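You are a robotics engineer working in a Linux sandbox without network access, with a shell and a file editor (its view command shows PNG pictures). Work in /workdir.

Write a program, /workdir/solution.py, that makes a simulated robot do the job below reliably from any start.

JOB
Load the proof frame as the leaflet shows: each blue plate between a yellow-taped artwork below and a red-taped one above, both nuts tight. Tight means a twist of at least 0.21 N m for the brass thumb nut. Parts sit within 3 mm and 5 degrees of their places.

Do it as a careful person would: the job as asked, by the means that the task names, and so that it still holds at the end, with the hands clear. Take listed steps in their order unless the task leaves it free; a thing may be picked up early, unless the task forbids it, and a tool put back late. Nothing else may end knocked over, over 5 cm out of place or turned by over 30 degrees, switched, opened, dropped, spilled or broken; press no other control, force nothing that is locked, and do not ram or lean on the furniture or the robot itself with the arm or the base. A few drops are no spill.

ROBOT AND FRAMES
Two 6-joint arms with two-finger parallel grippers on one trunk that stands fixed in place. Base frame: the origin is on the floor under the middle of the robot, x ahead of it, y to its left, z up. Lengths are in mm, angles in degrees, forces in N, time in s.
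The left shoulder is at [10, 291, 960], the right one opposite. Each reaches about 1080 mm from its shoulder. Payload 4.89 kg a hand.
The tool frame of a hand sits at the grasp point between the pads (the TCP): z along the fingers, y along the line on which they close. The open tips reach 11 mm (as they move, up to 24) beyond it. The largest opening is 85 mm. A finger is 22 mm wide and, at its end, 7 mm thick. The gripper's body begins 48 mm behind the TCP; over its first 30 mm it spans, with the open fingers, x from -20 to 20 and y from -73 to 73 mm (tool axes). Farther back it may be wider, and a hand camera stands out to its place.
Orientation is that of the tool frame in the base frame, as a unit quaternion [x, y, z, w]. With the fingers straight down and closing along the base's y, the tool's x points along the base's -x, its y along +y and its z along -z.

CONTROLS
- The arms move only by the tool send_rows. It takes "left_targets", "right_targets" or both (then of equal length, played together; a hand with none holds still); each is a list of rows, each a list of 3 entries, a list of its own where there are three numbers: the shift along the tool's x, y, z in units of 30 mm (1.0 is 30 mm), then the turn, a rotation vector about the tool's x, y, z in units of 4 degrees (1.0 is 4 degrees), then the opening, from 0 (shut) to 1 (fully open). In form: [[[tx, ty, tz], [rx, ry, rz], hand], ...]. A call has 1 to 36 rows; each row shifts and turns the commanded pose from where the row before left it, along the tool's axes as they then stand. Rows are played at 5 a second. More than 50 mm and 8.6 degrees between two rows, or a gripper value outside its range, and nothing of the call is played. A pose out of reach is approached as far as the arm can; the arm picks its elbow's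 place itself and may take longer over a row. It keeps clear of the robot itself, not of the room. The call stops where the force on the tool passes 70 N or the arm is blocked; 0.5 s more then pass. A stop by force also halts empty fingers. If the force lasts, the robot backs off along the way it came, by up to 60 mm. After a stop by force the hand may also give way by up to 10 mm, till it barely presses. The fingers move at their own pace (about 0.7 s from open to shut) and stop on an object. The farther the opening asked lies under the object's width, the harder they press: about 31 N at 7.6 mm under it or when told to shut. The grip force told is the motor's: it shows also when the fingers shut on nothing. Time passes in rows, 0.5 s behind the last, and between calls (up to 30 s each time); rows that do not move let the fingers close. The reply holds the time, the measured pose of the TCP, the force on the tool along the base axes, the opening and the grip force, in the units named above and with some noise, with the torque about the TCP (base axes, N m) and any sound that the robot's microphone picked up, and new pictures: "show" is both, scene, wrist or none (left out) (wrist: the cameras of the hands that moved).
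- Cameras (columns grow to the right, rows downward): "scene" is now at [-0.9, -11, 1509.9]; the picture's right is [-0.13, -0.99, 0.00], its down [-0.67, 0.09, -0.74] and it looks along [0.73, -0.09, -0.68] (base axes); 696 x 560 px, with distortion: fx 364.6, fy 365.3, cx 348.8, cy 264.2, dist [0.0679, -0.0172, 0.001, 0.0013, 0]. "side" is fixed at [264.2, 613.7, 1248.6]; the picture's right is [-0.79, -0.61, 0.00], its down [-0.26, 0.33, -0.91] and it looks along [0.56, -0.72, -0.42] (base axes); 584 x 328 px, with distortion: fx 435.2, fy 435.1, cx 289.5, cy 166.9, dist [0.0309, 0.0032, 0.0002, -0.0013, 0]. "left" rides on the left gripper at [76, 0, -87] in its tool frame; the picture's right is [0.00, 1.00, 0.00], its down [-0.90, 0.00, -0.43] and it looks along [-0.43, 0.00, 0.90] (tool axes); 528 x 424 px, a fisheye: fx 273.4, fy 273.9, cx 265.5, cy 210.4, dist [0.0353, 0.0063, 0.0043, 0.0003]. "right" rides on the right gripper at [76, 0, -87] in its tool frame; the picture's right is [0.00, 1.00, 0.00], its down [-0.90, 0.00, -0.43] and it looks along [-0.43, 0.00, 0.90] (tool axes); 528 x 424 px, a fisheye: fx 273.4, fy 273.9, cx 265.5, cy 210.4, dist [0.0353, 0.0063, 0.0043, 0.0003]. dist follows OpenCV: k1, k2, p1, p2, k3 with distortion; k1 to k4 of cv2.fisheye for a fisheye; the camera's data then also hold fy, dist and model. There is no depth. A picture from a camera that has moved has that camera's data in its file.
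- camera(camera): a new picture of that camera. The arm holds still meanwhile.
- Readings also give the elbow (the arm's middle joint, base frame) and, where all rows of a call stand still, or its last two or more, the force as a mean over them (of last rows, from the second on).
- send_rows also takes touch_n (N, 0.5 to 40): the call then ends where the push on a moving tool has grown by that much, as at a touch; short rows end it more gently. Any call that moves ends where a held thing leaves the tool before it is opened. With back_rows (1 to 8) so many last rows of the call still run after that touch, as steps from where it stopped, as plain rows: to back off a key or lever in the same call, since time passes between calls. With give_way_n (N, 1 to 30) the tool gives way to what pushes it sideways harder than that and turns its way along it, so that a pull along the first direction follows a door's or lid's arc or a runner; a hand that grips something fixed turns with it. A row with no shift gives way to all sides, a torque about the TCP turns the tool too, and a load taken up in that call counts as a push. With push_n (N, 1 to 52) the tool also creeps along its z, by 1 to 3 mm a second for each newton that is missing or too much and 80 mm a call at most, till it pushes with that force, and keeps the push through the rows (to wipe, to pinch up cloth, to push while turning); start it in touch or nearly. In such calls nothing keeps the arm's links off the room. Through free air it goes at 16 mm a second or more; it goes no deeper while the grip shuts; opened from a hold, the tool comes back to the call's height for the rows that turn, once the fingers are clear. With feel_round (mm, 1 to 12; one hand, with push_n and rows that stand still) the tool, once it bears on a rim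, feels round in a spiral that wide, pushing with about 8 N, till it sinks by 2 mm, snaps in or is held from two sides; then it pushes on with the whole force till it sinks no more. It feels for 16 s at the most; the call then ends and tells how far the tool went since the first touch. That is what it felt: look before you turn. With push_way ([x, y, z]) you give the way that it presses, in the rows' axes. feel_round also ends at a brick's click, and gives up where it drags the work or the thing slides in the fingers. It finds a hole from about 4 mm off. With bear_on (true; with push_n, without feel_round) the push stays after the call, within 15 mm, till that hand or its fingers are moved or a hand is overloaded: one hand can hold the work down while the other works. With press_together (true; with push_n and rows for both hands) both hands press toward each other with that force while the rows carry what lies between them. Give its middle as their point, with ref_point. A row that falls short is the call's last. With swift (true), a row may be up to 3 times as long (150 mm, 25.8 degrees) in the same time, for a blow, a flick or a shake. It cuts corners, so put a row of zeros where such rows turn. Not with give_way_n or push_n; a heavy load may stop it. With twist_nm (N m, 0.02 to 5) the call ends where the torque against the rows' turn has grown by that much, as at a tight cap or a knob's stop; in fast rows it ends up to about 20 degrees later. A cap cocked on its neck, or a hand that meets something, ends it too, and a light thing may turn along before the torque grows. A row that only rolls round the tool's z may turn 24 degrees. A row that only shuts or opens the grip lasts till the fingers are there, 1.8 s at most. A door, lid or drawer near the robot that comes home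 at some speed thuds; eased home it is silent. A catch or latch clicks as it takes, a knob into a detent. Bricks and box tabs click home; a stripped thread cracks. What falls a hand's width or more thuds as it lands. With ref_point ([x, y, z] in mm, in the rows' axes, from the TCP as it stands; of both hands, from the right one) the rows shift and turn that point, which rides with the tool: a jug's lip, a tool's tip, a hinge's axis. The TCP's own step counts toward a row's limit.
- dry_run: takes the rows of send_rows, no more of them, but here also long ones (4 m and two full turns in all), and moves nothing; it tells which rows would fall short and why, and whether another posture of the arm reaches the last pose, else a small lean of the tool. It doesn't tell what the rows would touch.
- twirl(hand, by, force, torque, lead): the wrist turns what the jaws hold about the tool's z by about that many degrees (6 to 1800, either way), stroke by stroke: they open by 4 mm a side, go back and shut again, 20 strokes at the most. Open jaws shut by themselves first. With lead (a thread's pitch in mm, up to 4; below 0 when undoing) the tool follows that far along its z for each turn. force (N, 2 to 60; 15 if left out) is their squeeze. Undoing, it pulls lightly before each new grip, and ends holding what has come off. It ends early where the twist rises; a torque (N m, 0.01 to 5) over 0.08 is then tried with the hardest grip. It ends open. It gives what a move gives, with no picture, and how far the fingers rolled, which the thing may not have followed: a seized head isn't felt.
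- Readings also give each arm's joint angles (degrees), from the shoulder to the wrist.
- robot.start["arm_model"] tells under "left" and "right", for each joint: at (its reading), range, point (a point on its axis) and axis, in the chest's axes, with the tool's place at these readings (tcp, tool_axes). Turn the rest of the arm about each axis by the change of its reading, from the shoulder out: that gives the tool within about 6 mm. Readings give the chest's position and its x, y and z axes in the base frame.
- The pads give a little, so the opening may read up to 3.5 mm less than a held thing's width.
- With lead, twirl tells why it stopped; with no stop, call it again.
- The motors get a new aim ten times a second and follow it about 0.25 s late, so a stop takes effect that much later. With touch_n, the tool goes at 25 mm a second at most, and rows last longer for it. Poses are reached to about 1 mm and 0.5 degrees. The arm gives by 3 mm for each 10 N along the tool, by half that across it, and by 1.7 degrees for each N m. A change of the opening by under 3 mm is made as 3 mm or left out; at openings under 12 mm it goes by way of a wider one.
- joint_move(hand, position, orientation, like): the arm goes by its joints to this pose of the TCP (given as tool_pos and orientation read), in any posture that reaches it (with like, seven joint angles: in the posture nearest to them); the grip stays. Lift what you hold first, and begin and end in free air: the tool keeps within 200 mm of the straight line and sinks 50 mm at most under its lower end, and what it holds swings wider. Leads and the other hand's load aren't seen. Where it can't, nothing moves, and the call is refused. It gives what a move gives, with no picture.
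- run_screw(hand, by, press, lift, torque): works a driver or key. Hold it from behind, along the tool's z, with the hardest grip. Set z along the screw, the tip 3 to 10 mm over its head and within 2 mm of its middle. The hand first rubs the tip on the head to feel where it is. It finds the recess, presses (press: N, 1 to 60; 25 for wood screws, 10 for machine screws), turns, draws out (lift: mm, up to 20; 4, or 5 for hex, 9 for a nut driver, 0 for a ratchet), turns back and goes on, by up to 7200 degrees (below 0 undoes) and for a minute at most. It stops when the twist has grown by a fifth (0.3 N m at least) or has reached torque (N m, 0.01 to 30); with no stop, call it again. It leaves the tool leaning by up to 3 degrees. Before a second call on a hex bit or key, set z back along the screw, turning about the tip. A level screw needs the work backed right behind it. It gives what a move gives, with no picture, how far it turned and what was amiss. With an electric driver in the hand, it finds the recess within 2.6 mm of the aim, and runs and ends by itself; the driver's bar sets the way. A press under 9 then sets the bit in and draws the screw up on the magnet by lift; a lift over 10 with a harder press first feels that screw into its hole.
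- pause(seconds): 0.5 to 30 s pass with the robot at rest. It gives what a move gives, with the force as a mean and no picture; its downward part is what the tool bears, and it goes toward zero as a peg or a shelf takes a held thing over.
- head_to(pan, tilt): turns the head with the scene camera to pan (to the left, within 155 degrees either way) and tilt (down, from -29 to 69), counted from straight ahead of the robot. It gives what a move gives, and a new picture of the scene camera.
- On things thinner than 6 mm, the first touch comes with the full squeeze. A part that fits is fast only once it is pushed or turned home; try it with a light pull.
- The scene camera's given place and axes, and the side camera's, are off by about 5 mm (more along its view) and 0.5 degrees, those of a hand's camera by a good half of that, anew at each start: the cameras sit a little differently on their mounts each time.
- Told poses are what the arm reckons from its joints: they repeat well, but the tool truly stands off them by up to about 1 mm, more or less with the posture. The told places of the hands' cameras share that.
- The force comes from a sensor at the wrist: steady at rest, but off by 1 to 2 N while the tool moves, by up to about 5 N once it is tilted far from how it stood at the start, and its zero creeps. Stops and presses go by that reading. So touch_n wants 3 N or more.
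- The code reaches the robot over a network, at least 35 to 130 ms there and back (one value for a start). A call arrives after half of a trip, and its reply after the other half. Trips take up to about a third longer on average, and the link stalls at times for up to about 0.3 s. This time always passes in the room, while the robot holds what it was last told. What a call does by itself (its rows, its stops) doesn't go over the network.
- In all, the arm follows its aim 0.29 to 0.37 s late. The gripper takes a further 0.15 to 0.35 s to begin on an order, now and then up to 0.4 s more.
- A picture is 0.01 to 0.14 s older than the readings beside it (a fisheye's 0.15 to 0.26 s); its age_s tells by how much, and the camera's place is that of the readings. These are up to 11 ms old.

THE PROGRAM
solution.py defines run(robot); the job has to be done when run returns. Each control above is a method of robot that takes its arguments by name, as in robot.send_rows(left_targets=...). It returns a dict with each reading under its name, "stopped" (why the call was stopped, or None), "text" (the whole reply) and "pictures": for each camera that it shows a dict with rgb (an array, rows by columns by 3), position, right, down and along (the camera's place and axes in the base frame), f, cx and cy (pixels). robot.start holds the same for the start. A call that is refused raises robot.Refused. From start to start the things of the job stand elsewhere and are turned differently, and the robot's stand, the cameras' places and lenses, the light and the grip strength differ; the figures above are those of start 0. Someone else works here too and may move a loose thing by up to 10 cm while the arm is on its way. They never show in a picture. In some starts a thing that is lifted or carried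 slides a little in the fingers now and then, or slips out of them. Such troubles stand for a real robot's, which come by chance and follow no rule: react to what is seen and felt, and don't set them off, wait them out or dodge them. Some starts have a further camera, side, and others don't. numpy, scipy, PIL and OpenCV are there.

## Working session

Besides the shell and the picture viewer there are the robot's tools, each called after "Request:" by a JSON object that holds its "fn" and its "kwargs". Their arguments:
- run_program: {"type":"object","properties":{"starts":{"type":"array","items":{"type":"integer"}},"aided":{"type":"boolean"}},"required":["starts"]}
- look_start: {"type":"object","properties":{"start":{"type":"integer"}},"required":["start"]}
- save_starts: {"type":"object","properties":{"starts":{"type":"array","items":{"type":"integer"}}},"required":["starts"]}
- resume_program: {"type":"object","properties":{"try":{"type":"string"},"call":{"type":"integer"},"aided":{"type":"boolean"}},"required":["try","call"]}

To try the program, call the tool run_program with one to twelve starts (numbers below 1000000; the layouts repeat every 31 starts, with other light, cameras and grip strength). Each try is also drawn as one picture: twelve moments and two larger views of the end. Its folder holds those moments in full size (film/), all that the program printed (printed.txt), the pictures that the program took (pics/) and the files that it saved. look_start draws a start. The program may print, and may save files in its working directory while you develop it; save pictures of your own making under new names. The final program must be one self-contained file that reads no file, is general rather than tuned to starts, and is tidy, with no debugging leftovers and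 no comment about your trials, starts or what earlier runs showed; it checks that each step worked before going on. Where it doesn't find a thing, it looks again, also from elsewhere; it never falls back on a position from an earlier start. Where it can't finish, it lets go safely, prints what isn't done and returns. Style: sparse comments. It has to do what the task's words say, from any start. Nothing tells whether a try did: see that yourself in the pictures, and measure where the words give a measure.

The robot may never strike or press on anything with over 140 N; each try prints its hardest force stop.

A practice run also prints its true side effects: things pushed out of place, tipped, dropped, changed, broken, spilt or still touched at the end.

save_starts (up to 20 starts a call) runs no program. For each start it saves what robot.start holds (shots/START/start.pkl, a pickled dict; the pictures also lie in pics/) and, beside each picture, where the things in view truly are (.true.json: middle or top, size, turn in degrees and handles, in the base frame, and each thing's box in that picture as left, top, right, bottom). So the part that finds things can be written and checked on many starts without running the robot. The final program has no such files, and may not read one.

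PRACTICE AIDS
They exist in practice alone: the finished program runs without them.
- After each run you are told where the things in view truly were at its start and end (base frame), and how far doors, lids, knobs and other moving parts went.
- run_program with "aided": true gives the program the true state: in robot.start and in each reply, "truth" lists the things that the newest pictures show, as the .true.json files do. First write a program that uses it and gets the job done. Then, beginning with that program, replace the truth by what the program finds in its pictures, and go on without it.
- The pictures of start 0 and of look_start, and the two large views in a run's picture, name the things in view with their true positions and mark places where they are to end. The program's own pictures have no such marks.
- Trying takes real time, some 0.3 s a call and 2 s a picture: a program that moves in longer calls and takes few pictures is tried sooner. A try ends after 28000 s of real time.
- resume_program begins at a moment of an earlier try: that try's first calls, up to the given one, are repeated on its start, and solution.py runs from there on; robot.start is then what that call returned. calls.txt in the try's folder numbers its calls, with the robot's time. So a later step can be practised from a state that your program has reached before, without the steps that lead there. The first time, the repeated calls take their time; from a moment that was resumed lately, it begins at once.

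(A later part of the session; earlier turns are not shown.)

```bash
cd /workdir && cat src/c_parts.py src/c_round.py
```

```text
# ---------------------------------------------------------------- the parts

# A part's frame lies under its middle: x along its length, y toward its register holes.
PEDESTALS = (-95., 95.)
PIN_HOLES = (-156., -34., 34., 156.)
STUDS = (-182., 182.)
SOCKETS = (-67.5, -22.5, 22.5, 67.5)
HOLE_Y, FLOOR, DECK, STUD_TOP, RAIL_TOP = 16., 12.5, 29., 61., 14.
LAYERS = ('yellow', 'blue', 'red')
SIZE = {'yellow': (140, 56, 3), 'blue': (140, 56, 1), 'red': (140, 56, 3), 'lid': (394, 56, 8),
        'pin': (8, 8, 34), 'meter': (31.5, 31.5, 21), 'nut': (28.5, 28.5, 15)}
ROUND = ('pin', 'meter', 'nut')
NAME = {'yellow': 'yellow-taped artwork', 'blue': 'blue plate', 'red': 'red-taped artwork', 'lid': 'lid',
        'pin': 'register pin', 'meter': 'light meter', 'nut': 'thumb nut'}

WARM = np.array([.55, 0, -.55])
DECKS = [np.vstack([rectangle(x - 70.1, x + 70.1, -24.1, 24.1, DECK, BRIGHT, 16)]
                   + [circle(x + side, HOLE_Y, DECK, 3.9, DARK, -18) for side in (-61, 61)]) for x in PEDESTALS]
RIM = np.vstack([rectangle(-204.9, 204.9, -47.9, 47.9, 11.9, DARK, 12, 5),
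                 rectangle(-203.9, 203.9, -47.4, 47.4, 1.9, DARK, -10, 5),
                 rectangle(-55.2, 55.2, -46.1, -31.8, 13.3, BRIGHT, step=2)])
ARTWORK = np.vstack([rectangle(x - 9.1, x + 9.1, -28.3, 9.1, 2.7, WARM) for x in (-61.1, 61.1)]
                    + [circle(x, 0, 3, r, tone, span=(-135, 145))
                       for x in (-25.5, 25.5) for r, tone in ((21.9, DARK), (16.2, BRIGHT))])
OUTLINE = {
    'base': np.vstack(DECKS + [RIM]),
    'yellow': ARTWORK,
    'red': ARTWORK,
    'blue': np.vstack([rectangle(-70, 70, -28, 28, .8, -WARM)]
                      + [circle(x, HOLE_Y, .8, 4.25, WARM, count=20) for x in (-61, 61)]),
    'lid': np.vstack([rectangle(-196.8, 196.8, -28.1, 28.1, z, DARK, wall, 4) for z, wall in ((8, 8), (.3, -8))]
                     + [circle(x, 0, 8, 4.5, DARK, count=12) for x in STUDS]),
    'nut': np.vstack([circle(0, 0, 15, 14.05, WARM, 10, 36), circle(0, 0, 5.2, 14.05, WARM, -10, 36),
                      circle(0, 0, 15, 4.1, DARK, count=12)]),
    'meter': np.vstack([circle(0, 0, 20.2, 15.75, WARM, 20, 36), circle(0, 0, 1, 15.75, WARM, -20, 36),
                        circle(0, 0, 21.2, 10.8, -WARM), circle(0, 0, 21.2, 5.1, BRIGHT, count=16)]),
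    'holder': np.vstack([rectangle(-79.8, 79.8, -12.45, 12.45, 12.1, BRIGHT, 12)]
                        + [circle(x, 0, 12.1, 4.6, DARK, -22) for x in SOCKETS]),
    'rack': np.vstack([rectangle(-140, 140, y - 5.1, y + 5.1, z, DARK, wall, 4)
                       for y in (-40, 40) for z, wall in ((RAIL_TOP, 14), (.3, -14))]
                      + [line((x, -y, z), (x, y, z), DARK, wall, 2)
                         for x, y in ((132, -30), (138, 30)) for z, wall in ((6, 6), (.3, -6))]),
}

# Solid shapes, as boxes (x0, x1, y0, y1, z0, z1).
SOLID = {kind: [(-l / 2, l / 2, -w / 2, w / 2, 0, h)] for kind, (l, w, h) in SIZE.items()}
SOLID['base'] = ([(-205, 205, -48, 48, 0, 13), (-20, 20, -20, 20, 0, 21)]
                 + [(x - 70, x + 70, -24, 24, 0, DECK) for x in PEDESTALS]
                 + [(x - 12, x + 12, -20, 20, 0, 35) for x in STUDS] + [(x - 4, x + 4, -4, 4, 0, STUD_TOP) for x in STUDS])
SOLID['rack'] = [(-140, 140, y - 5, y + 5, 0, RAIL_TOP) for y in (-40, 40)] + [(131, 139, -35, 35, 0, 6)]
SOLID['stand'] = [(x - 5, x + 5, -42, 42, 0, RAIL_TOP) for x in (-130, 130)] + [(-125, 125, -5, 5, 0, 6)]
SOLID['holder'] = [(-80, 80, -12.5, 12.5, 0, 12)]
SOLID['leaflet'] = [(-215, 215, 0, 330, -40, 0)]
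LEAFLET_BEHIND_STAND = pose((0, 48, 0), turn([54, 0, 0]))


class Thing:
    def __init__(self, kind, T):
        self.kind, self.T = kind, T

    def blocks(self):
        return [apply(self.T, list(itertools.product(box[:2], box[2:4], box[4:]))) for box in SOLID[self.kind]]


def hide(view, things):
    return view.without([block for thing in things for block in thing.blocks()])


# ---------------------------------------------------------------- finding parts

def search(view, outline, level, centre, extent, count=4, yaws=(0, 360), cell=2.):
    """The level poses around centre at which the outline matches best."""
    size = norm(outline[:, :2]).max()
    points = outline[::max(1, len(outline) // 150)]
    pad = int(size / cell) + 2
    nx, ny = (int(e / cell) for e in np.broadcast_to(extent, 2))
    X, Y = np.meshgrid(centre[0] + cell * np.arange(-nx - pad, nx + pad + 1),
                       centre[1] + cell * np.arange(-ny - pad, ny + pad + 1))

    @functools.cache
    def plane(height):
        colour, seen = view.read(view.project(np.stack([X, Y, 0 * X + level + height], -1)))
        return colour, cv2.erode(seen.view(np.uint8), np.ones((3, 3))).astype(np.float32)

    @functools.cache
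    def edges(height, tone, direction):
        colour, seen = plane(height)
        smooth = cv2.GaussianBlur(colour @ np.float32(tone), (0, 0), .8)
        gx, gy = (cv2.Sobel(smooth, -1, *d) / -8 for d in ((1, 0), (0, 1)))
        a = np.float32(direction * np.pi / 8)
        match = (np.maximum(gx * np.cos(a) + gy * np.sin(a), 0) / (np.hypot(gx, gy) + .03)) ** 2 * seen
        return cv2.blur(cv2.dilate(match, np.ones((3, 3))), (2, 2)) + match - .4 * seen

    best = np.full((2 * ny + 1, 2 * nx + 1), -1e3, np.float32)
    best_yaw = best.copy()
    for yaw in np.arange(*yaws, np.degrees(2 * cell / size)):
        R = turn([0, 0, yaw])
        score = np.zeros_like(best)
        for point, (i, j, _) in zip(points, (points[:, :3] @ R.T / cell).round().astype(int) + pad):
            direction = round((math.degrees(math.atan2(point[4], point[3])) + yaw) / 22.5) % 16
            response = edges(6 * round(point[2] / 6), tuple(point[6:9]), direction)
            score += response[j:j + 2 * ny + 1, i:i + 2 * nx + 1]
        best_yaw[score > best] = yaw
        best = np.maximum(best, score)
    found = []
    for _ in range(count):
        j, i = np.unravel_index(best.argmax(), best.shape)
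        if best[j, i] < -.1 * len(points):
            break
        found.append(flat(centre[0] + cell * (i - nx), centre[1] + cell * (j - ny), level, best_yaw[j, i]))
        cv2.circle(best, (int(i), int(j)), int(min(size, 25) / cell), -1e3, -1)
    return found


def colour_fits(view, kind, T):
    """Tells yellow tape from red, and brass from orange."""
    if kind in ('yellow', 'red'):
        spots = [(x, y, 2.7) for x in (-67, -55, 55, 67) for y in (-24, -10, 5)]
    elif kind in ('nut', 'meter'):
        spots = circle(0, 0, SIZE[kind][2], 13 if kind == 'meter' else 9, DARK)[:, :3]
    else:
        return True
    colours, seen = view.colours(apply(T, spots))
    if not seen.any():
        return False
    r, g, b = np.median(colours[seen], axis=0)
    return r - b > .08 and (g - b > .55 * (r - b)) == (kind in ('yellow', 'nut'))


def share_in_view(view, kind, T):
    return view.colours(apply(T, OUTLINE[kind][:, :3]))[1].mean()


def refit(views, kind, T, reaches=(8, 4, 2)):
    """The pose of a part that is near T, and how well it fits (0 to 1)."""
    free = range(6) if kind in LAYERS else (0, 1) if kind in ROUND else (0, 1, 5)
    T, share = fit(views, T, OUTLINE[kind], free, reaches)
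    return T, share * colour_fits(views[-1], kind, T)


def find(view, kind, level, centre, extent, count=3, least=.6, cell=2.):
    """The parts of a kind that the picture shows around centre, best first."""
    yaws = (0, 1) if kind in ROUND else (0, 180) if kind in ('lid', 'holder', 'base', 'blue') else (0, 360)
    found = []
    for T in search(view, OUTLINE[kind], level, centre, extent, count, yaws, cell):
        ways = [T, T @ flat(0, 0, 0, 180)] if kind in ('base', 'blue') else [T]
        T, share = max((refit([view], kind, way, (5, 3, 2)) for way in ways), key=lambda f: f[1])
        if share > least and all(apart(T, other) > 12 for other, _ in found):
            found.append((T, share))
    return sorted(found, key=lambda f: -f[1])


def find_rack(view, level, centre, yaw):
    outline = OUTLINE['rack']
    clear = trace(view, flat(*centre[:2], level, yaw), outline)[3]
    fits = [fit([view], T @ pose((0, y, 0)), outline, reaches=(3, 2), least=.45)
            for T in search(view, outline[clear], level, centre, (90, 90), 3, (yaw - 6, yaw + 7), 1.5)
            for y in (-9, -4, 0, 4, 9)]
    return max(fits, key=lambda f: f[1], default=(None, 0))


def facing_its_holes(views, T):
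    """The lid's pose, turned so that y points to its pin holes, where the glass's green tint is missing."""
    def redness(y):
        spots = [(x + dx, y + dy, 4) for x in PIN_HOLES[1:3] for dx in (-2, 0, 2) for dy in (-2, 0, 2)]
        total = 0.
        for view in views:
            (hole, seen), (glass, also) = (view.colours(apply(T, np.add(spots, (dx, 0, 0)))) for dx in (0, 14))
            total += ((hole - glass)[seen & also] @ [1, -1, 0]).sum()
        return total

    return T if redness(HOLE_Y) >= redness(-HOLE_Y) else T @ flat(0, 0, 0, 180)


# ---------------------------------------------------------------- round parts in any attitude

# A contour is drawn about the part's axis, with the camera toward y, and has the part on its left.
# Each row holds a corner (3), the weight of the stroke that ends there, and the range of the cosine between
# the axis and the way to the camera in which that stroke shows.

def stroke(corners, weight=1., shows=(-1, 1), step=4.):
    corners = np.array(corners, float)
    points = np.vstack([corners[0]] + [np.linspace(a, b, 2 + int(norm(b - a) / step))[1:] for a, b in zip(corners, corners[1:])])
    rows = np.hstack([points, np.tile([weight, *shows], (len(points), 1))])
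    rows[0, 3] = 0
    return rows


def arc(r, z, start, end):
    angles = np.radians(np.linspace(start, end, 3 + int(r * abs(end - start) / 300)))
    return [(r * np.cos(a), r * np.sin(a), z) for a in angles]


def silhouette(profile):
    (r0, z0), (r1, z1) = profile[0], profile[-1]
    return stroke(arc(r0, z0, 0, 180) + [(-r, 0, z) for r, z in profile[1:-1]]
                  + arc(r1, z1, 180, 360) + [(r, 0, z) for r, z in profile[-2::-1]], step=6)


CONTOUR = {
    'pin': np.vstack([silhouette([(3.9, .3), (4, 29), (1.7, 34)])]
                     + [stroke([(x, 0, z), (x, 0, z + 6)], -1, step=7) for x in (-4, 4) for z in (-9, 34)]),
    'nut': np.vstack([silhouette([(14.1, 5.2), (14.1, 15)]),
                      stroke([(6.2, 0, 4)] + arc(6.2, 0, 0, 180) + [(-6.2, 0, 4)], shows=(-.45, .45)),
                      stroke(arc(4.1, 15, 360, 0), 2, (.4, 1)), stroke(arc(4.1, 0, 360, 0), 2, (-1, -.4))]),
    'meter': np.vstack([silhouette([(15.75, .5), (15.75, 20.2)]), stroke(arc(10.8, 21.2, 360, 0), shows=(.3, 1))]),
}


def edge_maps(view, kind):
    """For each of 16 directions, how well an edge of the part runs through each pixel. Steel may be dark or bright."""
    image = cv2.GaussianBlur(view.rgb @ np.float32(BRIGHT if kind == 'pin' else WARM), (0, 0), .7)
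    gx, gy = (cv2.Sobel(image, -1, *d) / 8 for d in ((1, 0), (0, 1)))
    size = np.hypot(gx, gy) + 1e-9
    v, u = np.indices(size.shape, np.float32)
    ridge = np.all([size >= cv2.remap(size, u + s * gx / size, v + s * gy / size, cv2.INTER_LINEAR) for s in (-1, 1)], 0)
    strength = ridge * size ** 2 / (size ** 2 + .015 ** 2)
    facing = np.array([(gx * math.sin(a) - gy * math.cos(a)) / size for a in np.arange(16) * np.pi / 8])
    facing = np.abs(facing) if kind == 'pin' else np.maximum(facing, 0)
    return np.array([(2.5 * cv2.GaussianBlur(strength * f ** 8, (0, 0), 1) - .3) * view.mask for f in facing])


def agreement(view, maps, kind, guesses):
    """For each guess (middle and axis of the part): the length of contour that is on edges, and the whole length."""
    rows = CONTOUR[kind]
    middles, axes = np.moveaxis(np.float32((guesses - [view.T[:3, 3], (0, 0, 0)]) @ view.T[:3, :3]), 1, 0)
    distance = norm(middles)[:, None]
    cosine = -(middles * axes).sum(1, keepdims=True) / distance
    sign = np.sign(cosine)
    y = -(middles / distance + cosine * axes) * sign + np.float32(1e-4)
    y /= norm(y)[:, None]
    uv = view.pixels(middles[:, None] + np.float32(rows[:, :3] - (0, 0, SIZE[kind][2] / 2)) @ np.stack([np.cross(y, axes), y, axes], 1))
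    steps = np.diff(uv, axis=1) * sign[..., None]
    u, v = np.moveaxis(np.clip((uv[:, 1:] + uv[:, :-1] + 1) / 2, 0, np.subtract(maps.shape[:0:-1], 1)).astype(int), -1, 0)
    direction = np.rint(np.arctan2(steps[..., 1], steps[..., 0]) * (8 / np.pi)).astype(int) % 16
    weight = norm(steps) * distance / view.f[0] * rows[1:, 3] * ((cosine >= rows[1:, 4]) & (cosine <= rows[1:, 5]))
    return (weight * maps[direction, v, u]).sum(1), np.maximum(weight, 0).sum(1)


def distinct(guesses, scores, count, gap):
    """The best guesses that differ from each other."""
    chosen, scores = [], scores.copy()
    while len(chosen) < count and np.isfinite(scores.max()):
        chosen.append(guesses[scores.argmax()])
        scores[norm(guesses[:, 0] - chosen[-1][0]) + 10 * norm(guesses[:, 1] - chosen[-1][1]) < gap] = -np.inf
    return np.array(chosen)


def locate(views, kind, guesses, count=20):
    """Improves the best of many guesses at a round part. Returns poses and how well they fit (0 to 1), best first."""
    sights = [(view, edge_maps(view, kind)) for view in views]

    def match(guesses, sights):
        return sum(np.hstack([agreement(*sight, kind, part) for part in np.array_split(guesses, 1 + len(guesses) // 5000)])
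                   for sight in sights)

    scores = np.zeros(len(guesses))
    for sight in sights:
        scores += match(guesses, [sight])[0]
        kept = np.argsort(-scores)[:2000 + len(guesses) // 4]
        guesses, scores = guesses[kept], scores[kept]
    guesses = distinct(guesses, scores, count, 8)
    guesses = np.vstack([guesses, guesses * [[1], [-1]]])
    random = np.random.default_rng(0)
    for spread in np.geomspace(2.5, .25, 12):
        trials = guesses[:, None] + random.normal(size=(len(guesses), 150, 2, 3)) * [[spread], [spread / 18]]
        trials[:, 0] = guesses
        trials[:, :, 1] /= norm(trials[:, :, 1])[..., None]
        best = match(trials.reshape(-1, 2, 3), sights)[0].reshape(len(guesses), -1).argmax(1)
        guesses = trials[np.arange(len(guesses)), best]
    guesses = distinct(guesses, match(guesses, sights)[0], count, 3)
    scores, lengths = match(guesses, sights)
    return [(round_pose(kind, *guess), .3 + score / length) for guess, score, length in zip(guesses, scores, lengths)]


def round_pose(kind, middle, axis):
    """The pose of a round part, with y level."""
    heading, tilt = np.degrees([np.arctan2(axis[1], axis[0]), np.arccos(np.clip(axis[2], -1, 1))])
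    return pose(middle - axis * SIZE[kind][2] / 2, turn([0, 0, heading]) @ turn([0, tilt, 0]))
```

```bash
cd /workdir && cat src/d_arm.py src/e_plan.py
```

```text
# ---------------------------------------------------------------- arms

class Trouble(Exception):
    """A step went wrong and may be tried again."""


def leaning(lean):
    """The turn that tips the wrist toward the horizontal vector lean by its length in degrees."""
    return turn([-lean[1], lean[0], 0])


def hand_pose(p, yaw=0., lean=(0, 0)):
    """At yaw 0 the jaws close along y and the camera is on the robot's side."""
    return pose(p, leaning(lean) @ turn([0, 0, yaw]) @ DOWN)


def yaw_and_lean(T):
    back = -T[:3, 2]
    lean = back[:2] / (norm(back[:2]) + 1e-12) * np.degrees(np.arccos(np.clip(back[2], -1, 1)))
    return yaw_of(leaning(lean).T @ T[:3, :3] @ DOWN), lean


def wrist_of(T):
    return T[..., :3, 3] - 242 * T[..., :3, 2]


def spare_reach(hand, T, lift=0.):
    """How much farther the elbow could stretch at these tool poses."""
    d = wrist_of(T) + lift * UP - SHOULDER[hand]
    heading = np.arctan2(d[..., 1], d[..., 0]) + SIDE[hand] * np.arcsin(134 / np.maximum(norm(d[..., :2]), 135))
    ahead = np.stack([np.cos(heading), np.sin(heading), 0 * heading], -1)
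    link = np.cross(np.cross(UP, ahead), T[..., :3, 2])
    link *= (np.sign((link * ahead).sum(-1)) / norm(link))[..., None]
    d = d - 100 * link
    return 812 - np.hypot((d * ahead).sum(-1), d[..., 2])


class Arm:
    """One arm: its readings, its moves and what it holds."""

    def __init__(self, robot, hand):
        self.robot, self.hand = robot, hand
        self.update(robot.start)
        self.aim = self.T
        self.asked = min(self.opening, 85.)
        self.mount = inverse(self.T) @ camera_pose(robot.start['pictures'][hand])
        self.level = BENCH
        self.held = None
        self.hold = None

    def update(self, reply):
        def reading(name):
            return reply.get(f'{self.hand}_{name}')

        self.T = pose(reading('tool_pos'), Rotation.from_quat(reading('orientation')).as_matrix())
        self.opening, self.moment = reading('opening'), np.array(reading('moment'), float)
        joints = reading('joint angles')
        self.roll = SIDE[self.hand] * (joints[6] - joints[0])
        self.stopped = reply.get('stopped')

    def command(self, name, **arguments):
        reply = getattr(self.robot, name)(**arguments)
        self.update(reply)
        self.aim = self.T
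        return reply

    def play(self, poses, openings=None, **options):
        """Sends the poses as rows. True if they ran to their end."""
        steps = list(zip(poses, [self.asked] * len(poses) if openings is None else openings))
        for first in range(0, len(steps), 36):
            rows, aim = [], self.aim
            for T, self.asked in steps[first:first + 36]:
                step = inverse(aim) @ T
                rows.append([list(step[:3, 3] / 30), list(turn_vector(step[:3, :3]) / 4), self.asked / 85])
                aim = T
            self.command('send_rows', **{self.hand + '_targets': rows}, **options)
            if self.stopped:
                return False
            if 'push_n' not in options:
                error = inverse(aim) @ self.T
                share = 1. if norm(error[:3, 3]) > 3 else .25
                self.aim = nudge(aim, share * np.r_[error[:3, 3], turn_vector(error[:3, :3])])
        return True

    def path(self, goals, step=40., angle=8.):
        """Poses through the goals that keep a held thing level and never roll the wrist through its back side."""
        upright = np.eye(4)
        if self.held:
            upright = pose(R=self.hold[:3, :3].T @ turn([0, 0, yaw_and_lean(self.hold)[0]]) @ DOWN)
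        start = self.aim[:3, 3]
        yaw0, lean0 = yaw_and_lean(self.aim @ upright)
        yaw0 = self.roll + wrap(yaw0 - self.roll)
        poses = []
        for goal in goals:
            yaw1, lean1 = yaw_and_lean(goal @ upright)
            if abs(wrap(yaw1 - yaw0)) < 20:
                yaw1 = yaw0 + wrap(yaw1 - yaw0)
            shift = goal[:3, 3] - start
            n = int(max(norm(shift) / step, (abs(yaw1 - yaw0) + norm(lean1 - lean0)) / angle)) + 1
            poses += [hand_pose(start + s * shift, yaw0 + s * (yaw1 - yaw0), lean0 + s * (lean1 - lean0)) @ upright.T
                      for s in np.arange(1, n + 1) / n]
            start, yaw0, lean0 = goal[:3, 3], yaw1, lean1
        return poses

    def move(self, *goals, step=40., rest=0, **options):
        """A move through free air."""
        if not self.play(self.path(goals, step) + [goals[-1]] * rest, **options):
            raise Trouble(f'the {self.hand} arm {self.stopped}')

    def feel(self, goal, force=4., step=3.):
        """A slow move that ends at a touch. True if it touched."""
        return not self.play(self.path([goal], step, 2.), touch_n=force)

    def grip(self, opening, rows=3):
        self.play([self.aim] * rows, [float(np.clip(opening, 0, 85))] * rows)

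    def press(self, force, rows=6, **options):
        """Pushes straight down."""
        self.play([self.aim] * rows, push_n=force, push_way=list(-self.aim[2, :3]), **options)

    def look(self):
        picture = self.robot.camera(camera=self.hand)['pictures'][self.hand]
        return View(picture, self.T, self.mount, self.opening)

    def carried(self):
        """The pose of the held thing."""
        return self.T @ inverse(self.hold)

    def points(self):
        """Points all over the hand and its load, in the tool frame."""
        if not self.held:
            return gripper_points(56)
        load = block_points(Thing(self.held.kind, inverse(self.hold)).blocks())
        return np.vstack([gripper_points(round(self.opening)), load])

    def lowest(self, T):
        return (self.points() @ T[2, :3]).min() + T[2, 3]


# ---------------------------------------------------------------- choosing grasps

# For each kind: the height of the pinch, the heights of the fingertips (both from its underside),
# and the jaws' play around it.
PINCH = {'yellow': (1.5, (-6, -3), (14, 7)), 'blue': (.5, (-6, -3), (14, 7)), 'red': (1.5, (-6, -3), (14, 7)),
         'lid': (4, (-4, -1), (14, 7)), 'pin': (27, (21,), (16,)), 'meter': (16, (11,), (18, 9)),
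         'nut': (10, (4.5,), (18, 9))}
CLEAR_LIFT = 35.
CAMERA = np.array(list(itertools.product((35, 100), (-22, 22), (-120, -72))), float)
Grasp = collections.namedtuple('Grasp', 'cost hand tool hold opening goal')


def block_points(blocks):
    """Points all over the blocks' faces."""
    points = []
    for corners in blocks:
        cube = corners.reshape(2, 2, 2, 3)
        counts = [int(norm(np.diff(cube, axis=axis)).max() / 8) + 2 for axis in range(3)]
        grid = np.einsum('ia,jb,kc,abcd->ijkd', *(np.linspace([1, 0], [0, 1], n) for n in counts), cube)
        skin = np.ones(counts, bool)
        skin[1:-1, 1:-1, 1:-1] = False
        points.append(grid[skin])
    return np.vstack(points)


@functools.cache
def gripper_points(opening):
    return block_points(gripper_blocks(opening) + [CAMERA])


def top_points(thing):
    points = []
    for x0, x1, y0, y1, _, z in SOLID[thing.kind]:
        P = np.stack(np.meshgrid(np.arange(x0, x1 + .1, .7), np.arange(y0, y1 + .1, .7), z), -1).reshape(-1, 3)
        points.append(apply(thing.T, P[norm(P[:, :2]) <= x1] if thing.kind in ROUND else P))
    return points


class Relief:
    """The heights of things on a millimetre grid, widened by a tight and by a roomy margin."""

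    def __init__(self, things, level):
        self.level = level
        top = np.zeros((1400, 1800), np.float32)
        for P in itertools.chain(*map(top_points, things)):
            cells = self.cells(P)
            top[cells] = np.maximum(top[cells], P[:, 2])
        self.tight, self.roomy = (cv2.dilate(top, cv2.getStructuringElement(cv2.MORPH_ELLIPSE, (n, n))) for n in (5, 15))

    @staticmethod
    def cells(P):
        return tuple(np.clip(P[:, :2] + [.5, 1000.5], 0, [1399, 1799]).astype(int).T)

    def crowding(self, tool, opening, width):
        """The cost of having the hand here, with the jaws anywhere from width to opening."""
        P = apply(tool, np.vstack([gripper_points(round(opening)), gripper_points(round(width))]))
        cells = self.cells(P)
        if (P[:, 2] - self.tight[cells]).min() < 1 or apply(tool, CAMERA)[:, 2].min() < self.level + 8:
            return np.inf
        return 15. * ((P[:, 2] - self.roomy[cells]).min() < 1)

    def guesses(self, kind, centre, extent, step=2.5):
        """Middles and axes of a round part for all the ways in which it might rest around centre."""
        _, width, height = SIZE[kind]
        places = np.stack(np.meshgrid(*(np.arange(c - e, c + e, step) for c, e in zip(centre, np.broadcast_to(extent, 2))), 0), -1)
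        places, guesses = places.reshape(-1, 3), []
        lying = [turn([0, 0, yaw])[0] for yaw in range(0, 180 if kind == 'pin' else 360, 10 if kind == 'pin' else 20)]
        for axis in [UP] + [-UP] * (kind != 'pin') + lying:
            floor = np.max([self.tight[self.cells(places + s * height * axis)] for s in (-.1, .1)], 0)
            z = np.maximum(floor, self.level) + (height if axis[2] else width) / 2
            guesses.append(np.stack([places + np.outer(z, UP), np.tile(axis, (len(z), 1))], 1))
        return np.vstack(guesses)

    def lift_to_clear(self, P):
        return (np.maximum(self.roomy[self.cells(P)], self.level + RAIL_TOP) - P[:, 2]).max()

    def bears(self, thing):
        """Whether the thing's place is free."""
        return all(self.roomy[self.cells(P)].max() < thing.T[2, 3] + 2 for P in top_points(thing))


def strain(hand, tools, wall, margin=3):
    """The cost of these tool poses for the arm, infinite where it can't take them."""
    spare = np.minimum(spare_reach(hand, tools), spare_reach(hand, tools, CLEAR_LIFT))
    roll = np.abs(np.degrees(np.arctan2(-tools[..., 1, 0], -tools[..., 0, 0])))
    possible = (spare > margin) & (wrist_of(tools)[..., 1] > wall) & (roll < 135)
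    return np.where(possible, .04 * roll + .15 * np.maximum(20 - spare, 0), np.inf)


def on_bench(thing, level):
    return thing.blocks()[0][:, 2].min() < level + 4


def grasps(thing, level, front=-np.inf):
    """Ways to take a thing: tool poses, the same in the thing's frame once gripped, openings and costs."""
    kind, T = thing.kind, thing.T
    _, width, height = SIZE[kind]
    pinch, depths, plays = PINCH[kind]
    sides = (0, 2, 4, 6, 9, 12, 16, 20, 25, 30, 35, 40, 45)
    places = (-58, -45, -30, -15, -7, 0, 7, 15, 30, 45, 58)
    if kind in ROUND:
        ranges = range(0, 360, 15), (0,), (0,), (0,)
    elif kind == 'lid':
        ranges = (0, 180), (0,), (-9, -6, -3, 0, 3, 6, 9), (-8, 0, 8)
    elif T[2, 3] < level + 2:
        ranges = (0, 180), (0,), (0,), places
    else:
        ranges = (0, 180), (-25, -12, 0, 12, 25), (-8, -4, 0, 4, 8), places
    flip, skew, forward, along, side, depth, play = (
        a.ravel().astype(float) for a in np.meshgrid(*ranges, np.unique([sides, np.negative(sides)]), depths, plays))
    R = (Rotation.from_euler('ZXY', np.stack([yaw_of(T) + flip + skew, forward, side], 1), degrees=True).as_matrix()
         @ DOWN)

    tip = tip_length(width)
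    fingers = np.array([-.5, .5]) * width
    corners = R[:, 2, 1:2] * fingers + (R[:, 2, 2] * tip - 11 * np.abs(R[:, 2, 0]))[:, None]
    middle = apply(T, np.stack([along, 0 * along, 0 * along + pinch], 1))
    edges = (middle[:, 2] - pinch)[:, None] + T[2, 1] * np.cos(np.radians(flip))[:, None] * fingers
    overhangs = middle[:, 0] + 40 * np.abs(R[:, 0, 1]) + 15 < front
    z = np.maximum((edges + depth[:, None] - corners).min(1), np.where(overhangs, 0, level) - corners.min(1))
    overlap = (edges + height - corners - z[:, None]).min(1)

    # The strip of the pads that meets the thing is centred on the pinch.
    across = np.linspace(-11, 11, 23)
    deep = ((middle[:, 2] - z)[:, None] - R[:, 2, :1] * across) / R[:, 2, 2:]
    meets = deep <= np.maximum(tip, deep.min(1, keepdims=True))
    x, d = ((meets * a).sum(1) / meets.sum(1) for a in (across, deep))
    tools = np.tile(np.eye(4), (len(R), 1, 1))
    tools[:, :3, :3], tools[:, :3, 3] = R, middle - R[:, :, 0] * x[:, None] - R[:, :, 2] * d[:, None]
    tools[:, 2, 3] = z

    # Closing jaws square up a skewed sheet, and roll the thick lid parallel to themselves.
    settle = (Rotation.from_rotvec(-skew[:, None] * UP, degrees=True)
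              * Rotation.from_rotvec((kind == 'lid') * (-forward * np.cos(np.radians(flip)))[:, None] * T[:3, 0], degrees=True))
    settled = tools.copy()
    settled[:, :3, :3] = settle.as_matrix() @ R
    settled[:, :3, 3] = middle + settle.apply(tools[:, :3, 3] - middle)

    slant = np.radians(np.abs(skew))
    openings = width / np.cos(slant) + np.where(np.abs(side) < 15, 22, 9) * np.tan(slant) + play
    cost = (np.abs(side) * np.where(R[:, 2, 0] < -.01, 1.3, 1) + 4 * np.abs(forward) + .4 * np.abs(along)
            + 1.5 * np.abs(skew) + 4 * (depth != depths[0]) + 6 * (play != plays[0]) + 30 * np.maximum(2.5 - overlap, 0))
    # A skewed sheet must meet the pads' whole width, or it wedges under their tips.
    square = (skew == 0) | (overlap - 22 * np.abs(R[:, 2, 0]) > 1.8)
    keep = (overlap > 1.8) & square & (openings <= 85)
    return tools[keep], inverse(T) @ settled[keep], openings[keep], cost[keep]


def levelled(holds):
    """The holds as if the thing lay parallel to the closing line of the jaws."""
    holds = np.array(holds)
    roll = np.arctan(holds[..., 2, 1] / holds[..., 1, 1])
    holds[..., :3, :] = Rotation.from_rotvec(np.multiply.outer(-roll, [1, 0, 0])).as_matrix() @ holds[..., :3, :]
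    holds[..., 2, 3] += 28 * np.abs(np.sin(roll))
    return holds


# ---------------------------------------------------------------- sliding sheets over the bench

# Where a sheet may be pushed: poses on its edges, with x pointing inward.
PUSH_POINTS = [flat(0, 0, 0, half) @ point for half in (0, 180)
               for point in [flat(x, 28, 0, -90) for x in (-58, -30, 0, 30, 58)] + [flat(70, y, 0, 180) for y in (-18, 0, 18)]]
Push = collections.namedtuple('Push', 'hand tools goal')


def give(T, point, obstacles, step=5., radius=50.):
    """The least motion by which a sheet yields to a step of the finger without entering an obstacle, or None."""
    P = apply(inverse(T), obstacles)[:, :2]
    gaps = np.abs(P) - (70, 28)
    gap = gaps.max(1)
    near = (gap > -3) & (gap < 8)
    normals = np.vstack([(-np.sign(P) * (gaps == gap[:, None]))[near], point[:2, 0]])
    P = np.vstack([P[near], point[:2, 3]])
    arms = (P[:, 0] * normals[:, 1] - P[:, 1] * normals[:, 0]) / radius
    E = np.vstack([normals.T, arms, np.r_[np.minimum(-gap[near], 0), step] / step])
    rest = E @ nnls(E, np.array([0, 0, 0, 1.]))[0] - (0, 0, 0, 1)
    if rest[3] > -.25:
        return None
    x, y, spin = -rest[:3] / rest[3] * step
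    return T @ flat(x, y, 0, np.degrees(spin / radius))


def slides(T, obstacles):
    """The ways in which one push can slide a sheet: the point pushed and the sheet's poses."""
    obstacles = obstacles[norm(obstacles - T[:3, 3]) < 160]
    for point in PUSH_POINTS:
        way = [T]
        while len(way) < 15 and abs(wrap(yaw_of(way[-1]) - yaw_of(T))) < 40:
            way.append(give(way[-1], point, obstacles))
            if way[-1] is None:
                break
            if len(way) % 3 == 0:
                yield point, list(way)


def pushing_tools(point, way):
    """Ways of the shut fingers for a push, leaning so that their sharp edge leads."""
    for lean, swing, flip in itertools.product((22, 30, 38), (0, -20, 20, -40, 40), (0, 180)):
        tool = hand_pose((0, 0, 0), swing + flip, lean * turn([0, 0, swing])[:2, 0])
        edge = apply(tool, (11 * np.sign(-tool[2, 0]), 0, tip_length(0)))
        tool = shifted(tool, -edge - (1 + 7 * abs(np.sin(np.radians(swing))), 0, 0))
        yield np.array([way[0] @ point @ shifted(tool, (-7, 0, 0))] + [T @ point @ tool for T in way])
```

```bash
cd /workdir && cat src/f_bench.py
```

```text
# ---------------------------------------------------------------- getting round the bench

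PARKED = {'left': hand_pose((450, 500, 1000)), 'right': hand_pose((340, -330, 860))}
CRUISE = 85.
COUNT = {'meter': 1, 'nut': 2, 'yellow': 2, 'blue': 2, 'red': 2}


class Bench:
    """What stands on the bench, and how the arms move and look above it."""

    def __init__(self, robot):
        self.robot = robot
        self.arms = {hand: Arm(robot, hand) for hand in HANDS}
        self.arm = self.arms['right']
        self.base = self.holder = None
        self.fixtures, self.loose, self.seated, self.tight = [], [], [], []
        self.last_seen = None
        self.wall = self.front = -np.inf

    def placed(self):
        return [Thing(kind, self.base.T @ seat) for kind, seat in self.seated]

    def things(self):
        return [self.base] + self.fixtures + self.loose + self.placed()

    def in_hand(self):
        return [Thing(self.arm.held.kind, self.arm.carried())] if self.arm.held else []

    def hands(self):
        return sorted(HANDS, key=lambda hand: hand != self.arm.hand)

    def nearest_hand(self, p):
        return max(HANDS, key=lambda hand: spare_reach(hand, hand_pose(p)) + 60 * (hand == self.arm.hand))

    def within_reach(self, T):
        T = shifted(T, [0, max(0, self.wall - 3 - wrist_of(T)[1]), 0])
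        while spare_reach(self.arm.hand, T) < 1:
            back = (SHOULDER[self.arm.hand] - wrist_of(T)) * [1, 1, 0]
            T = shifted(T, 2 * back / norm(back))
        return T

    def follow(self, *goals, **options):
        """Moves along a route, bent inward where it leaves the arm's reach."""
        step = 30. if self.arm.held else 45.
        self.arm.move(*map(self.within_reach, self.arm.path(goals, step - 4, 7.)), step=step, **options)

    def relief(self, *without):
        things = [thing for thing in self.things() if thing not in without and thing.kind not in without]
        return Relief(things, self.arm.level)

    def at_height(self, T, height):
        """T with the lowest point of the hand and its load at this height above the bench."""
        return raised(T, self.arm.level + height - self.arm.lowest(T))

    def headroom(self, route):
        """How high to travel along a route: a load is carried no higher than it has to be."""
        if not self.arm.held:
            return CRUISE
        relief, points = self.relief(), self.arm.points()
        return min(CRUISE, 14 + max(relief.lift_to_clear(apply(self.at_height(T, 0), points))
                                    for T in self.arm.path(route, 12, 4)))

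    def travel(self, goal, opening=None):
        """Up, across above everything on the way, and gently down to the goal."""
        arm, route = self.arm, [goal]
        if arm.held and abs(yaw_and_lean(goal)[0] - yaw_and_lean(arm.aim)[0]) > 45:
            spot = goal[:3, 3] - (50, 0, 0)
            route = [pose(spot, arm.aim[:3, :3]), pose(spot, goal[:3, :3]), goal]
        height = self.headroom(route)
        start, *route = (max(T, self.at_height(T, height), key=lambda T: T[2, 3]) for T in [arm.aim] + route)
        if start[2, 3] > arm.aim[2, 3] + 2:
            self.follow(start)
        if opening is not None:
            arm.asked = opening
        if route[-1][2, 3] > goal[2, 3] + 2:
            self.follow(*route)
            self.follow(goal, rest=2, touch_n=6)
        else:
            self.follow(*route, rest=2)

    def use(self, hand):
        if hand != self.arm.hand:
            self.travel(PARKED[self.arm.hand], 85)
            self.arm = self.arms[hand]
            self.relevel()
        return self.arm

    def relevel(self):
        """Each arm reckons the bench's height a little differently."""
        rise = self.arm.level - self.base.T[2, 3]
        for thing in [self.base] + self.fixtures + self.loose:
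            thing.T = raised(thing.T, rise)

    def look_from(self, p, yaw=0., lean=(0, 0), most_lean=20):
        """A picture with the hand at p, leaning or staying short if that is too far."""
        back = (SHOULDER[self.arm.hand] - p)[:2]
        for extra in range(0, most_lean + 1, 5):
            T = hand_pose(p, yaw, lean + extra * back / norm(back))
            if spare_reach(self.arm.hand, T) > 3:
                break
        self.travel(T, None if self.arm.held else 85)
        return hide(self.arm.look(), self.in_hand())

    def sight_base(self):
        """The frame's base as the head camera sees it."""
        for pan, tilt in ((-12, 42), (-30, 42), (8, 42), (-12, 30)):
            view = View(self.robot.head_to(pan=pan, tilt=tilt)['pictures']['scene'])
            found = find(view, 'base', BENCH, (820, -100), (250, 500), 3, .55, 3.)
            if found:
                return Thing('base', found[0][0])
        raise Trouble('the frame is not in sight')

    def calibrate(self):
        """Measures the hand camera's mount and the bench's height on the frame's base."""
        arm, side = self.arm, SIDE[self.arm.hand]
        for attempt in range(3):
            shots = [((-25, 10, 190), 0, 0), ((-25, 170, 190), 0, 0), ((0, 95, 115), -90, 0), ((0, 95, 115), 0, -20),
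                     ((0, 95, 115), 90, 0)]
            views = [self.look_from(self.base.T[:3, 3] + (x - 20 * attempt, y * side, z), yaw, (lean, 0))
                     for (x, y, z), yaw, lean in shots]
            for T, _ in find(views[0], 'base', BENCH, self.base.T[:2, 3], 40 + 50 * attempt, 2, .4, 3.)[:1]:
                mount, T, share = calibrate(views, arm.mount, T, OUTLINE['base'])
                if share > .7:
                    arm.mount, arm.level = mount, T[2, 3]
                    self.relevel()
                    self.base.T = T
                    return
        raise Trouble(f'the {arm.hand} camera does not make out the frame')

    def check_base(self, views, reaches=(4, 2), least=.5):
        """Keeps the pose of the base up to date."""
        views = [hide(view, self.placed() + self.in_hand()) for view in views]
        T, share = fit(views, self.base.T, OUTLINE['base'], (0, 1, 5), reaches, (1, 1, 1, .3, .3, .3), .12)
        if share > least:
            self.base.T = T
        return share > least

    def find_base(self):
        side, last = SIDE[self.arm.hand], self.base.T
        for offset in ((-25, 0, 200), (-60, 80 * side, 260), (-110, 0, 150)):
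            view = self.look_from(last[:3, 3] + offset)
            if self.check_base([view]):
                return
            for self.base.T, _ in find(view, 'base', self.arm.level, last[:2, 3], 130, 4, .25, 3.):
                if abs(wrap(yaw_of(self.base.T) - yaw_of(last))) > 90:
                    self.base.T = self.base.T @ flat(0, 0, 0, 180)
                if self.check_base([view], (8, 4, 2), .65):
                    return
            self.base.T = last
        raise Trouble('the frame is not where it was')

    def scan(self, view):
        """Brings the list of loose parts up to date with a picture from high above."""
        centre = view.T[:2, 3] + (110, 0)
        for kind, count in COUNT.items():
            places = [thing.T for thing in self.placed() if thing.kind == kind]
            if len(places) == count:
                continue
            level = self.arm.level + 8 * (kind in LAYERS)
            found = [T for T, _ in find(view, kind, level, centre, (230, 300), 4, .62 if kind in ROUND else .74)
                     if all(apart(T, place) > 25 for place in places) and share_in_view(view, kind, T) > .8
                     and -8 < Thing(kind, T).blocks()[0][:, 2].min() - self.arm.level < DECK + 14]
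            for thing in self.known(kind):
                gone = share_in_view(view, kind, thing.T) == 1 and refit([view], kind, thing.T)[1] < .3
                if gone or any(apart(T, thing.T) < 25 for T in found):
                    self.loose.remove(thing)
            self.loose += [Thing(kind, T) for T in found]

    def known(self, kind):
        return [thing for thing in self.loose if thing.kind == kind]

    def find_lid(self, view):
        found = find(hide(view, [self.base]), 'lid', self.arm.level + RAIL_TOP, self.base.T[:2, 3] + (120, 0), (90, 140), 4, .55)
        self.loose += [Thing('lid', T) for T, _ in found[:1]]

    def survey_middle(self):
        """Finds the lid on its stand and the holder of the pins."""
        for offset in ((0, 0, 190), (-60, 50, 230), (30, -40, 170), (-90, 90, 200), (-20, 60, 260)):
            view = self.look_from(self.base.T[:3, 3] + offset)
            self.scan(view)
            if not self.known('lid'):
                self.find_lid(view)
            if not self.holder:
                for T, _ in find(hide(view, [self.base]), 'holder', self.arm.level, self.base.T[:2, 3], 260, 3, .78)[:1]:
                    self.holder = Thing('holder', T)
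            if self.holder and self.known('lid'):
                break
        else:
            raise Trouble('the lid or the pins are not in sight')
        lid = self.known('lid')[0].T
        stand = flat(*lid[:2, 3], self.arm.level, yaw_of(lid) + 180 * (lid[0, 1] < 0))
        self.fixtures += [self.holder, Thing('stand', stand), Thing('leaflet', stand @ LEAFLET_BEHIND_STAND)]
        self.loose += [Thing('pin', self.holder.T @ pose((x, 0, 0))) for x in SOCKETS]
        self.wall = stand[1, 3] - 265

    def survey_side(self):
        """Finds the sheets and their rack on the side of the arm in use."""
        side, racks = SIDE[self.arm.hand], []
        for x, y, z in ((-70, 270, 250), (30, 300, 230), (-30, 220, 200)):
            view = self.look_from(self.base.T[:3, 3] + (x, y * side, z), most_lean=5)
            self.scan(view)
            sheets = [thing for thing in self.loose if thing.kind in LAYERS and (thing.T - self.base.T)[1, 3] * side > 150]
            if sheets:
                centre = self.base.T[0, 3], np.median([thing.T[1, 3] for thing in sheets])
                opaque = [self.base] + self.known('blue')
                racks.append(find_rack(hide(view, opaque), self.arm.level, centre, 0))
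            if len(sheets) >= 3 and len(racks) >= 2:
                break
        T, share = max(racks, key=lambda f: f[1], default=(None, 0))
        if share > .25:
            self.fixtures.append(Thing('rack', T))

    def find_front(self):
        """Measures where the bench's front edge is."""
        edge = line((0, 90, 0), (0, -90, 0), BRIGHT)
        for y in (-140, 0, 140):
            T = flat(self.holder.T[0, 3] - 80, self.holder.T[1, 3] + y, self.arm.level)
            view = self.look_from(T[:3, 3] + (130, 0, 150))
            T, share = fit([view], T, edge, (0,), (30, 12, 4, 2))
            if share > .8:
                self.front = T[0, 3]
                return
        raise Trouble("the bench's edge is not in sight")

    def survey(self):
        for hand in HANDS:
            self.arm = self.arms[hand]
            self.travel(PARKED[hand], 85)
        self.base = self.sight_base()
        self.wall = self.base.T[1, 3] - 228
        self.calibrate()
        self.survey_middle()
        self.survey_side()
        self.use('left')
        self.calibrate()
        self.survey_side()

    def sweep(self, kind, near=None):
        """Looks for a part that has gone missing."""
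        before = len(self.known(kind))
        spots = [] if near is None else [near[:2] + (-30, 0), near[:2] + (-90, 60)]
        spots += [self.base.T[:2, 3] + (x, y) for y in (-280, 0, 280) for x in (-130, 0)]
        for spot in spots:
            p = np.r_[spot, self.arm.level + 210]
            self.use(self.nearest_hand(p))
            view = self.look_from(p, most_lean=10)
            self.find_lid(view) if kind == 'lid' else self.scan(view)
            if len(self.known(kind)) > before:
                return
        raise Trouble(f'a {NAME[kind]} is nowhere in sight')
```

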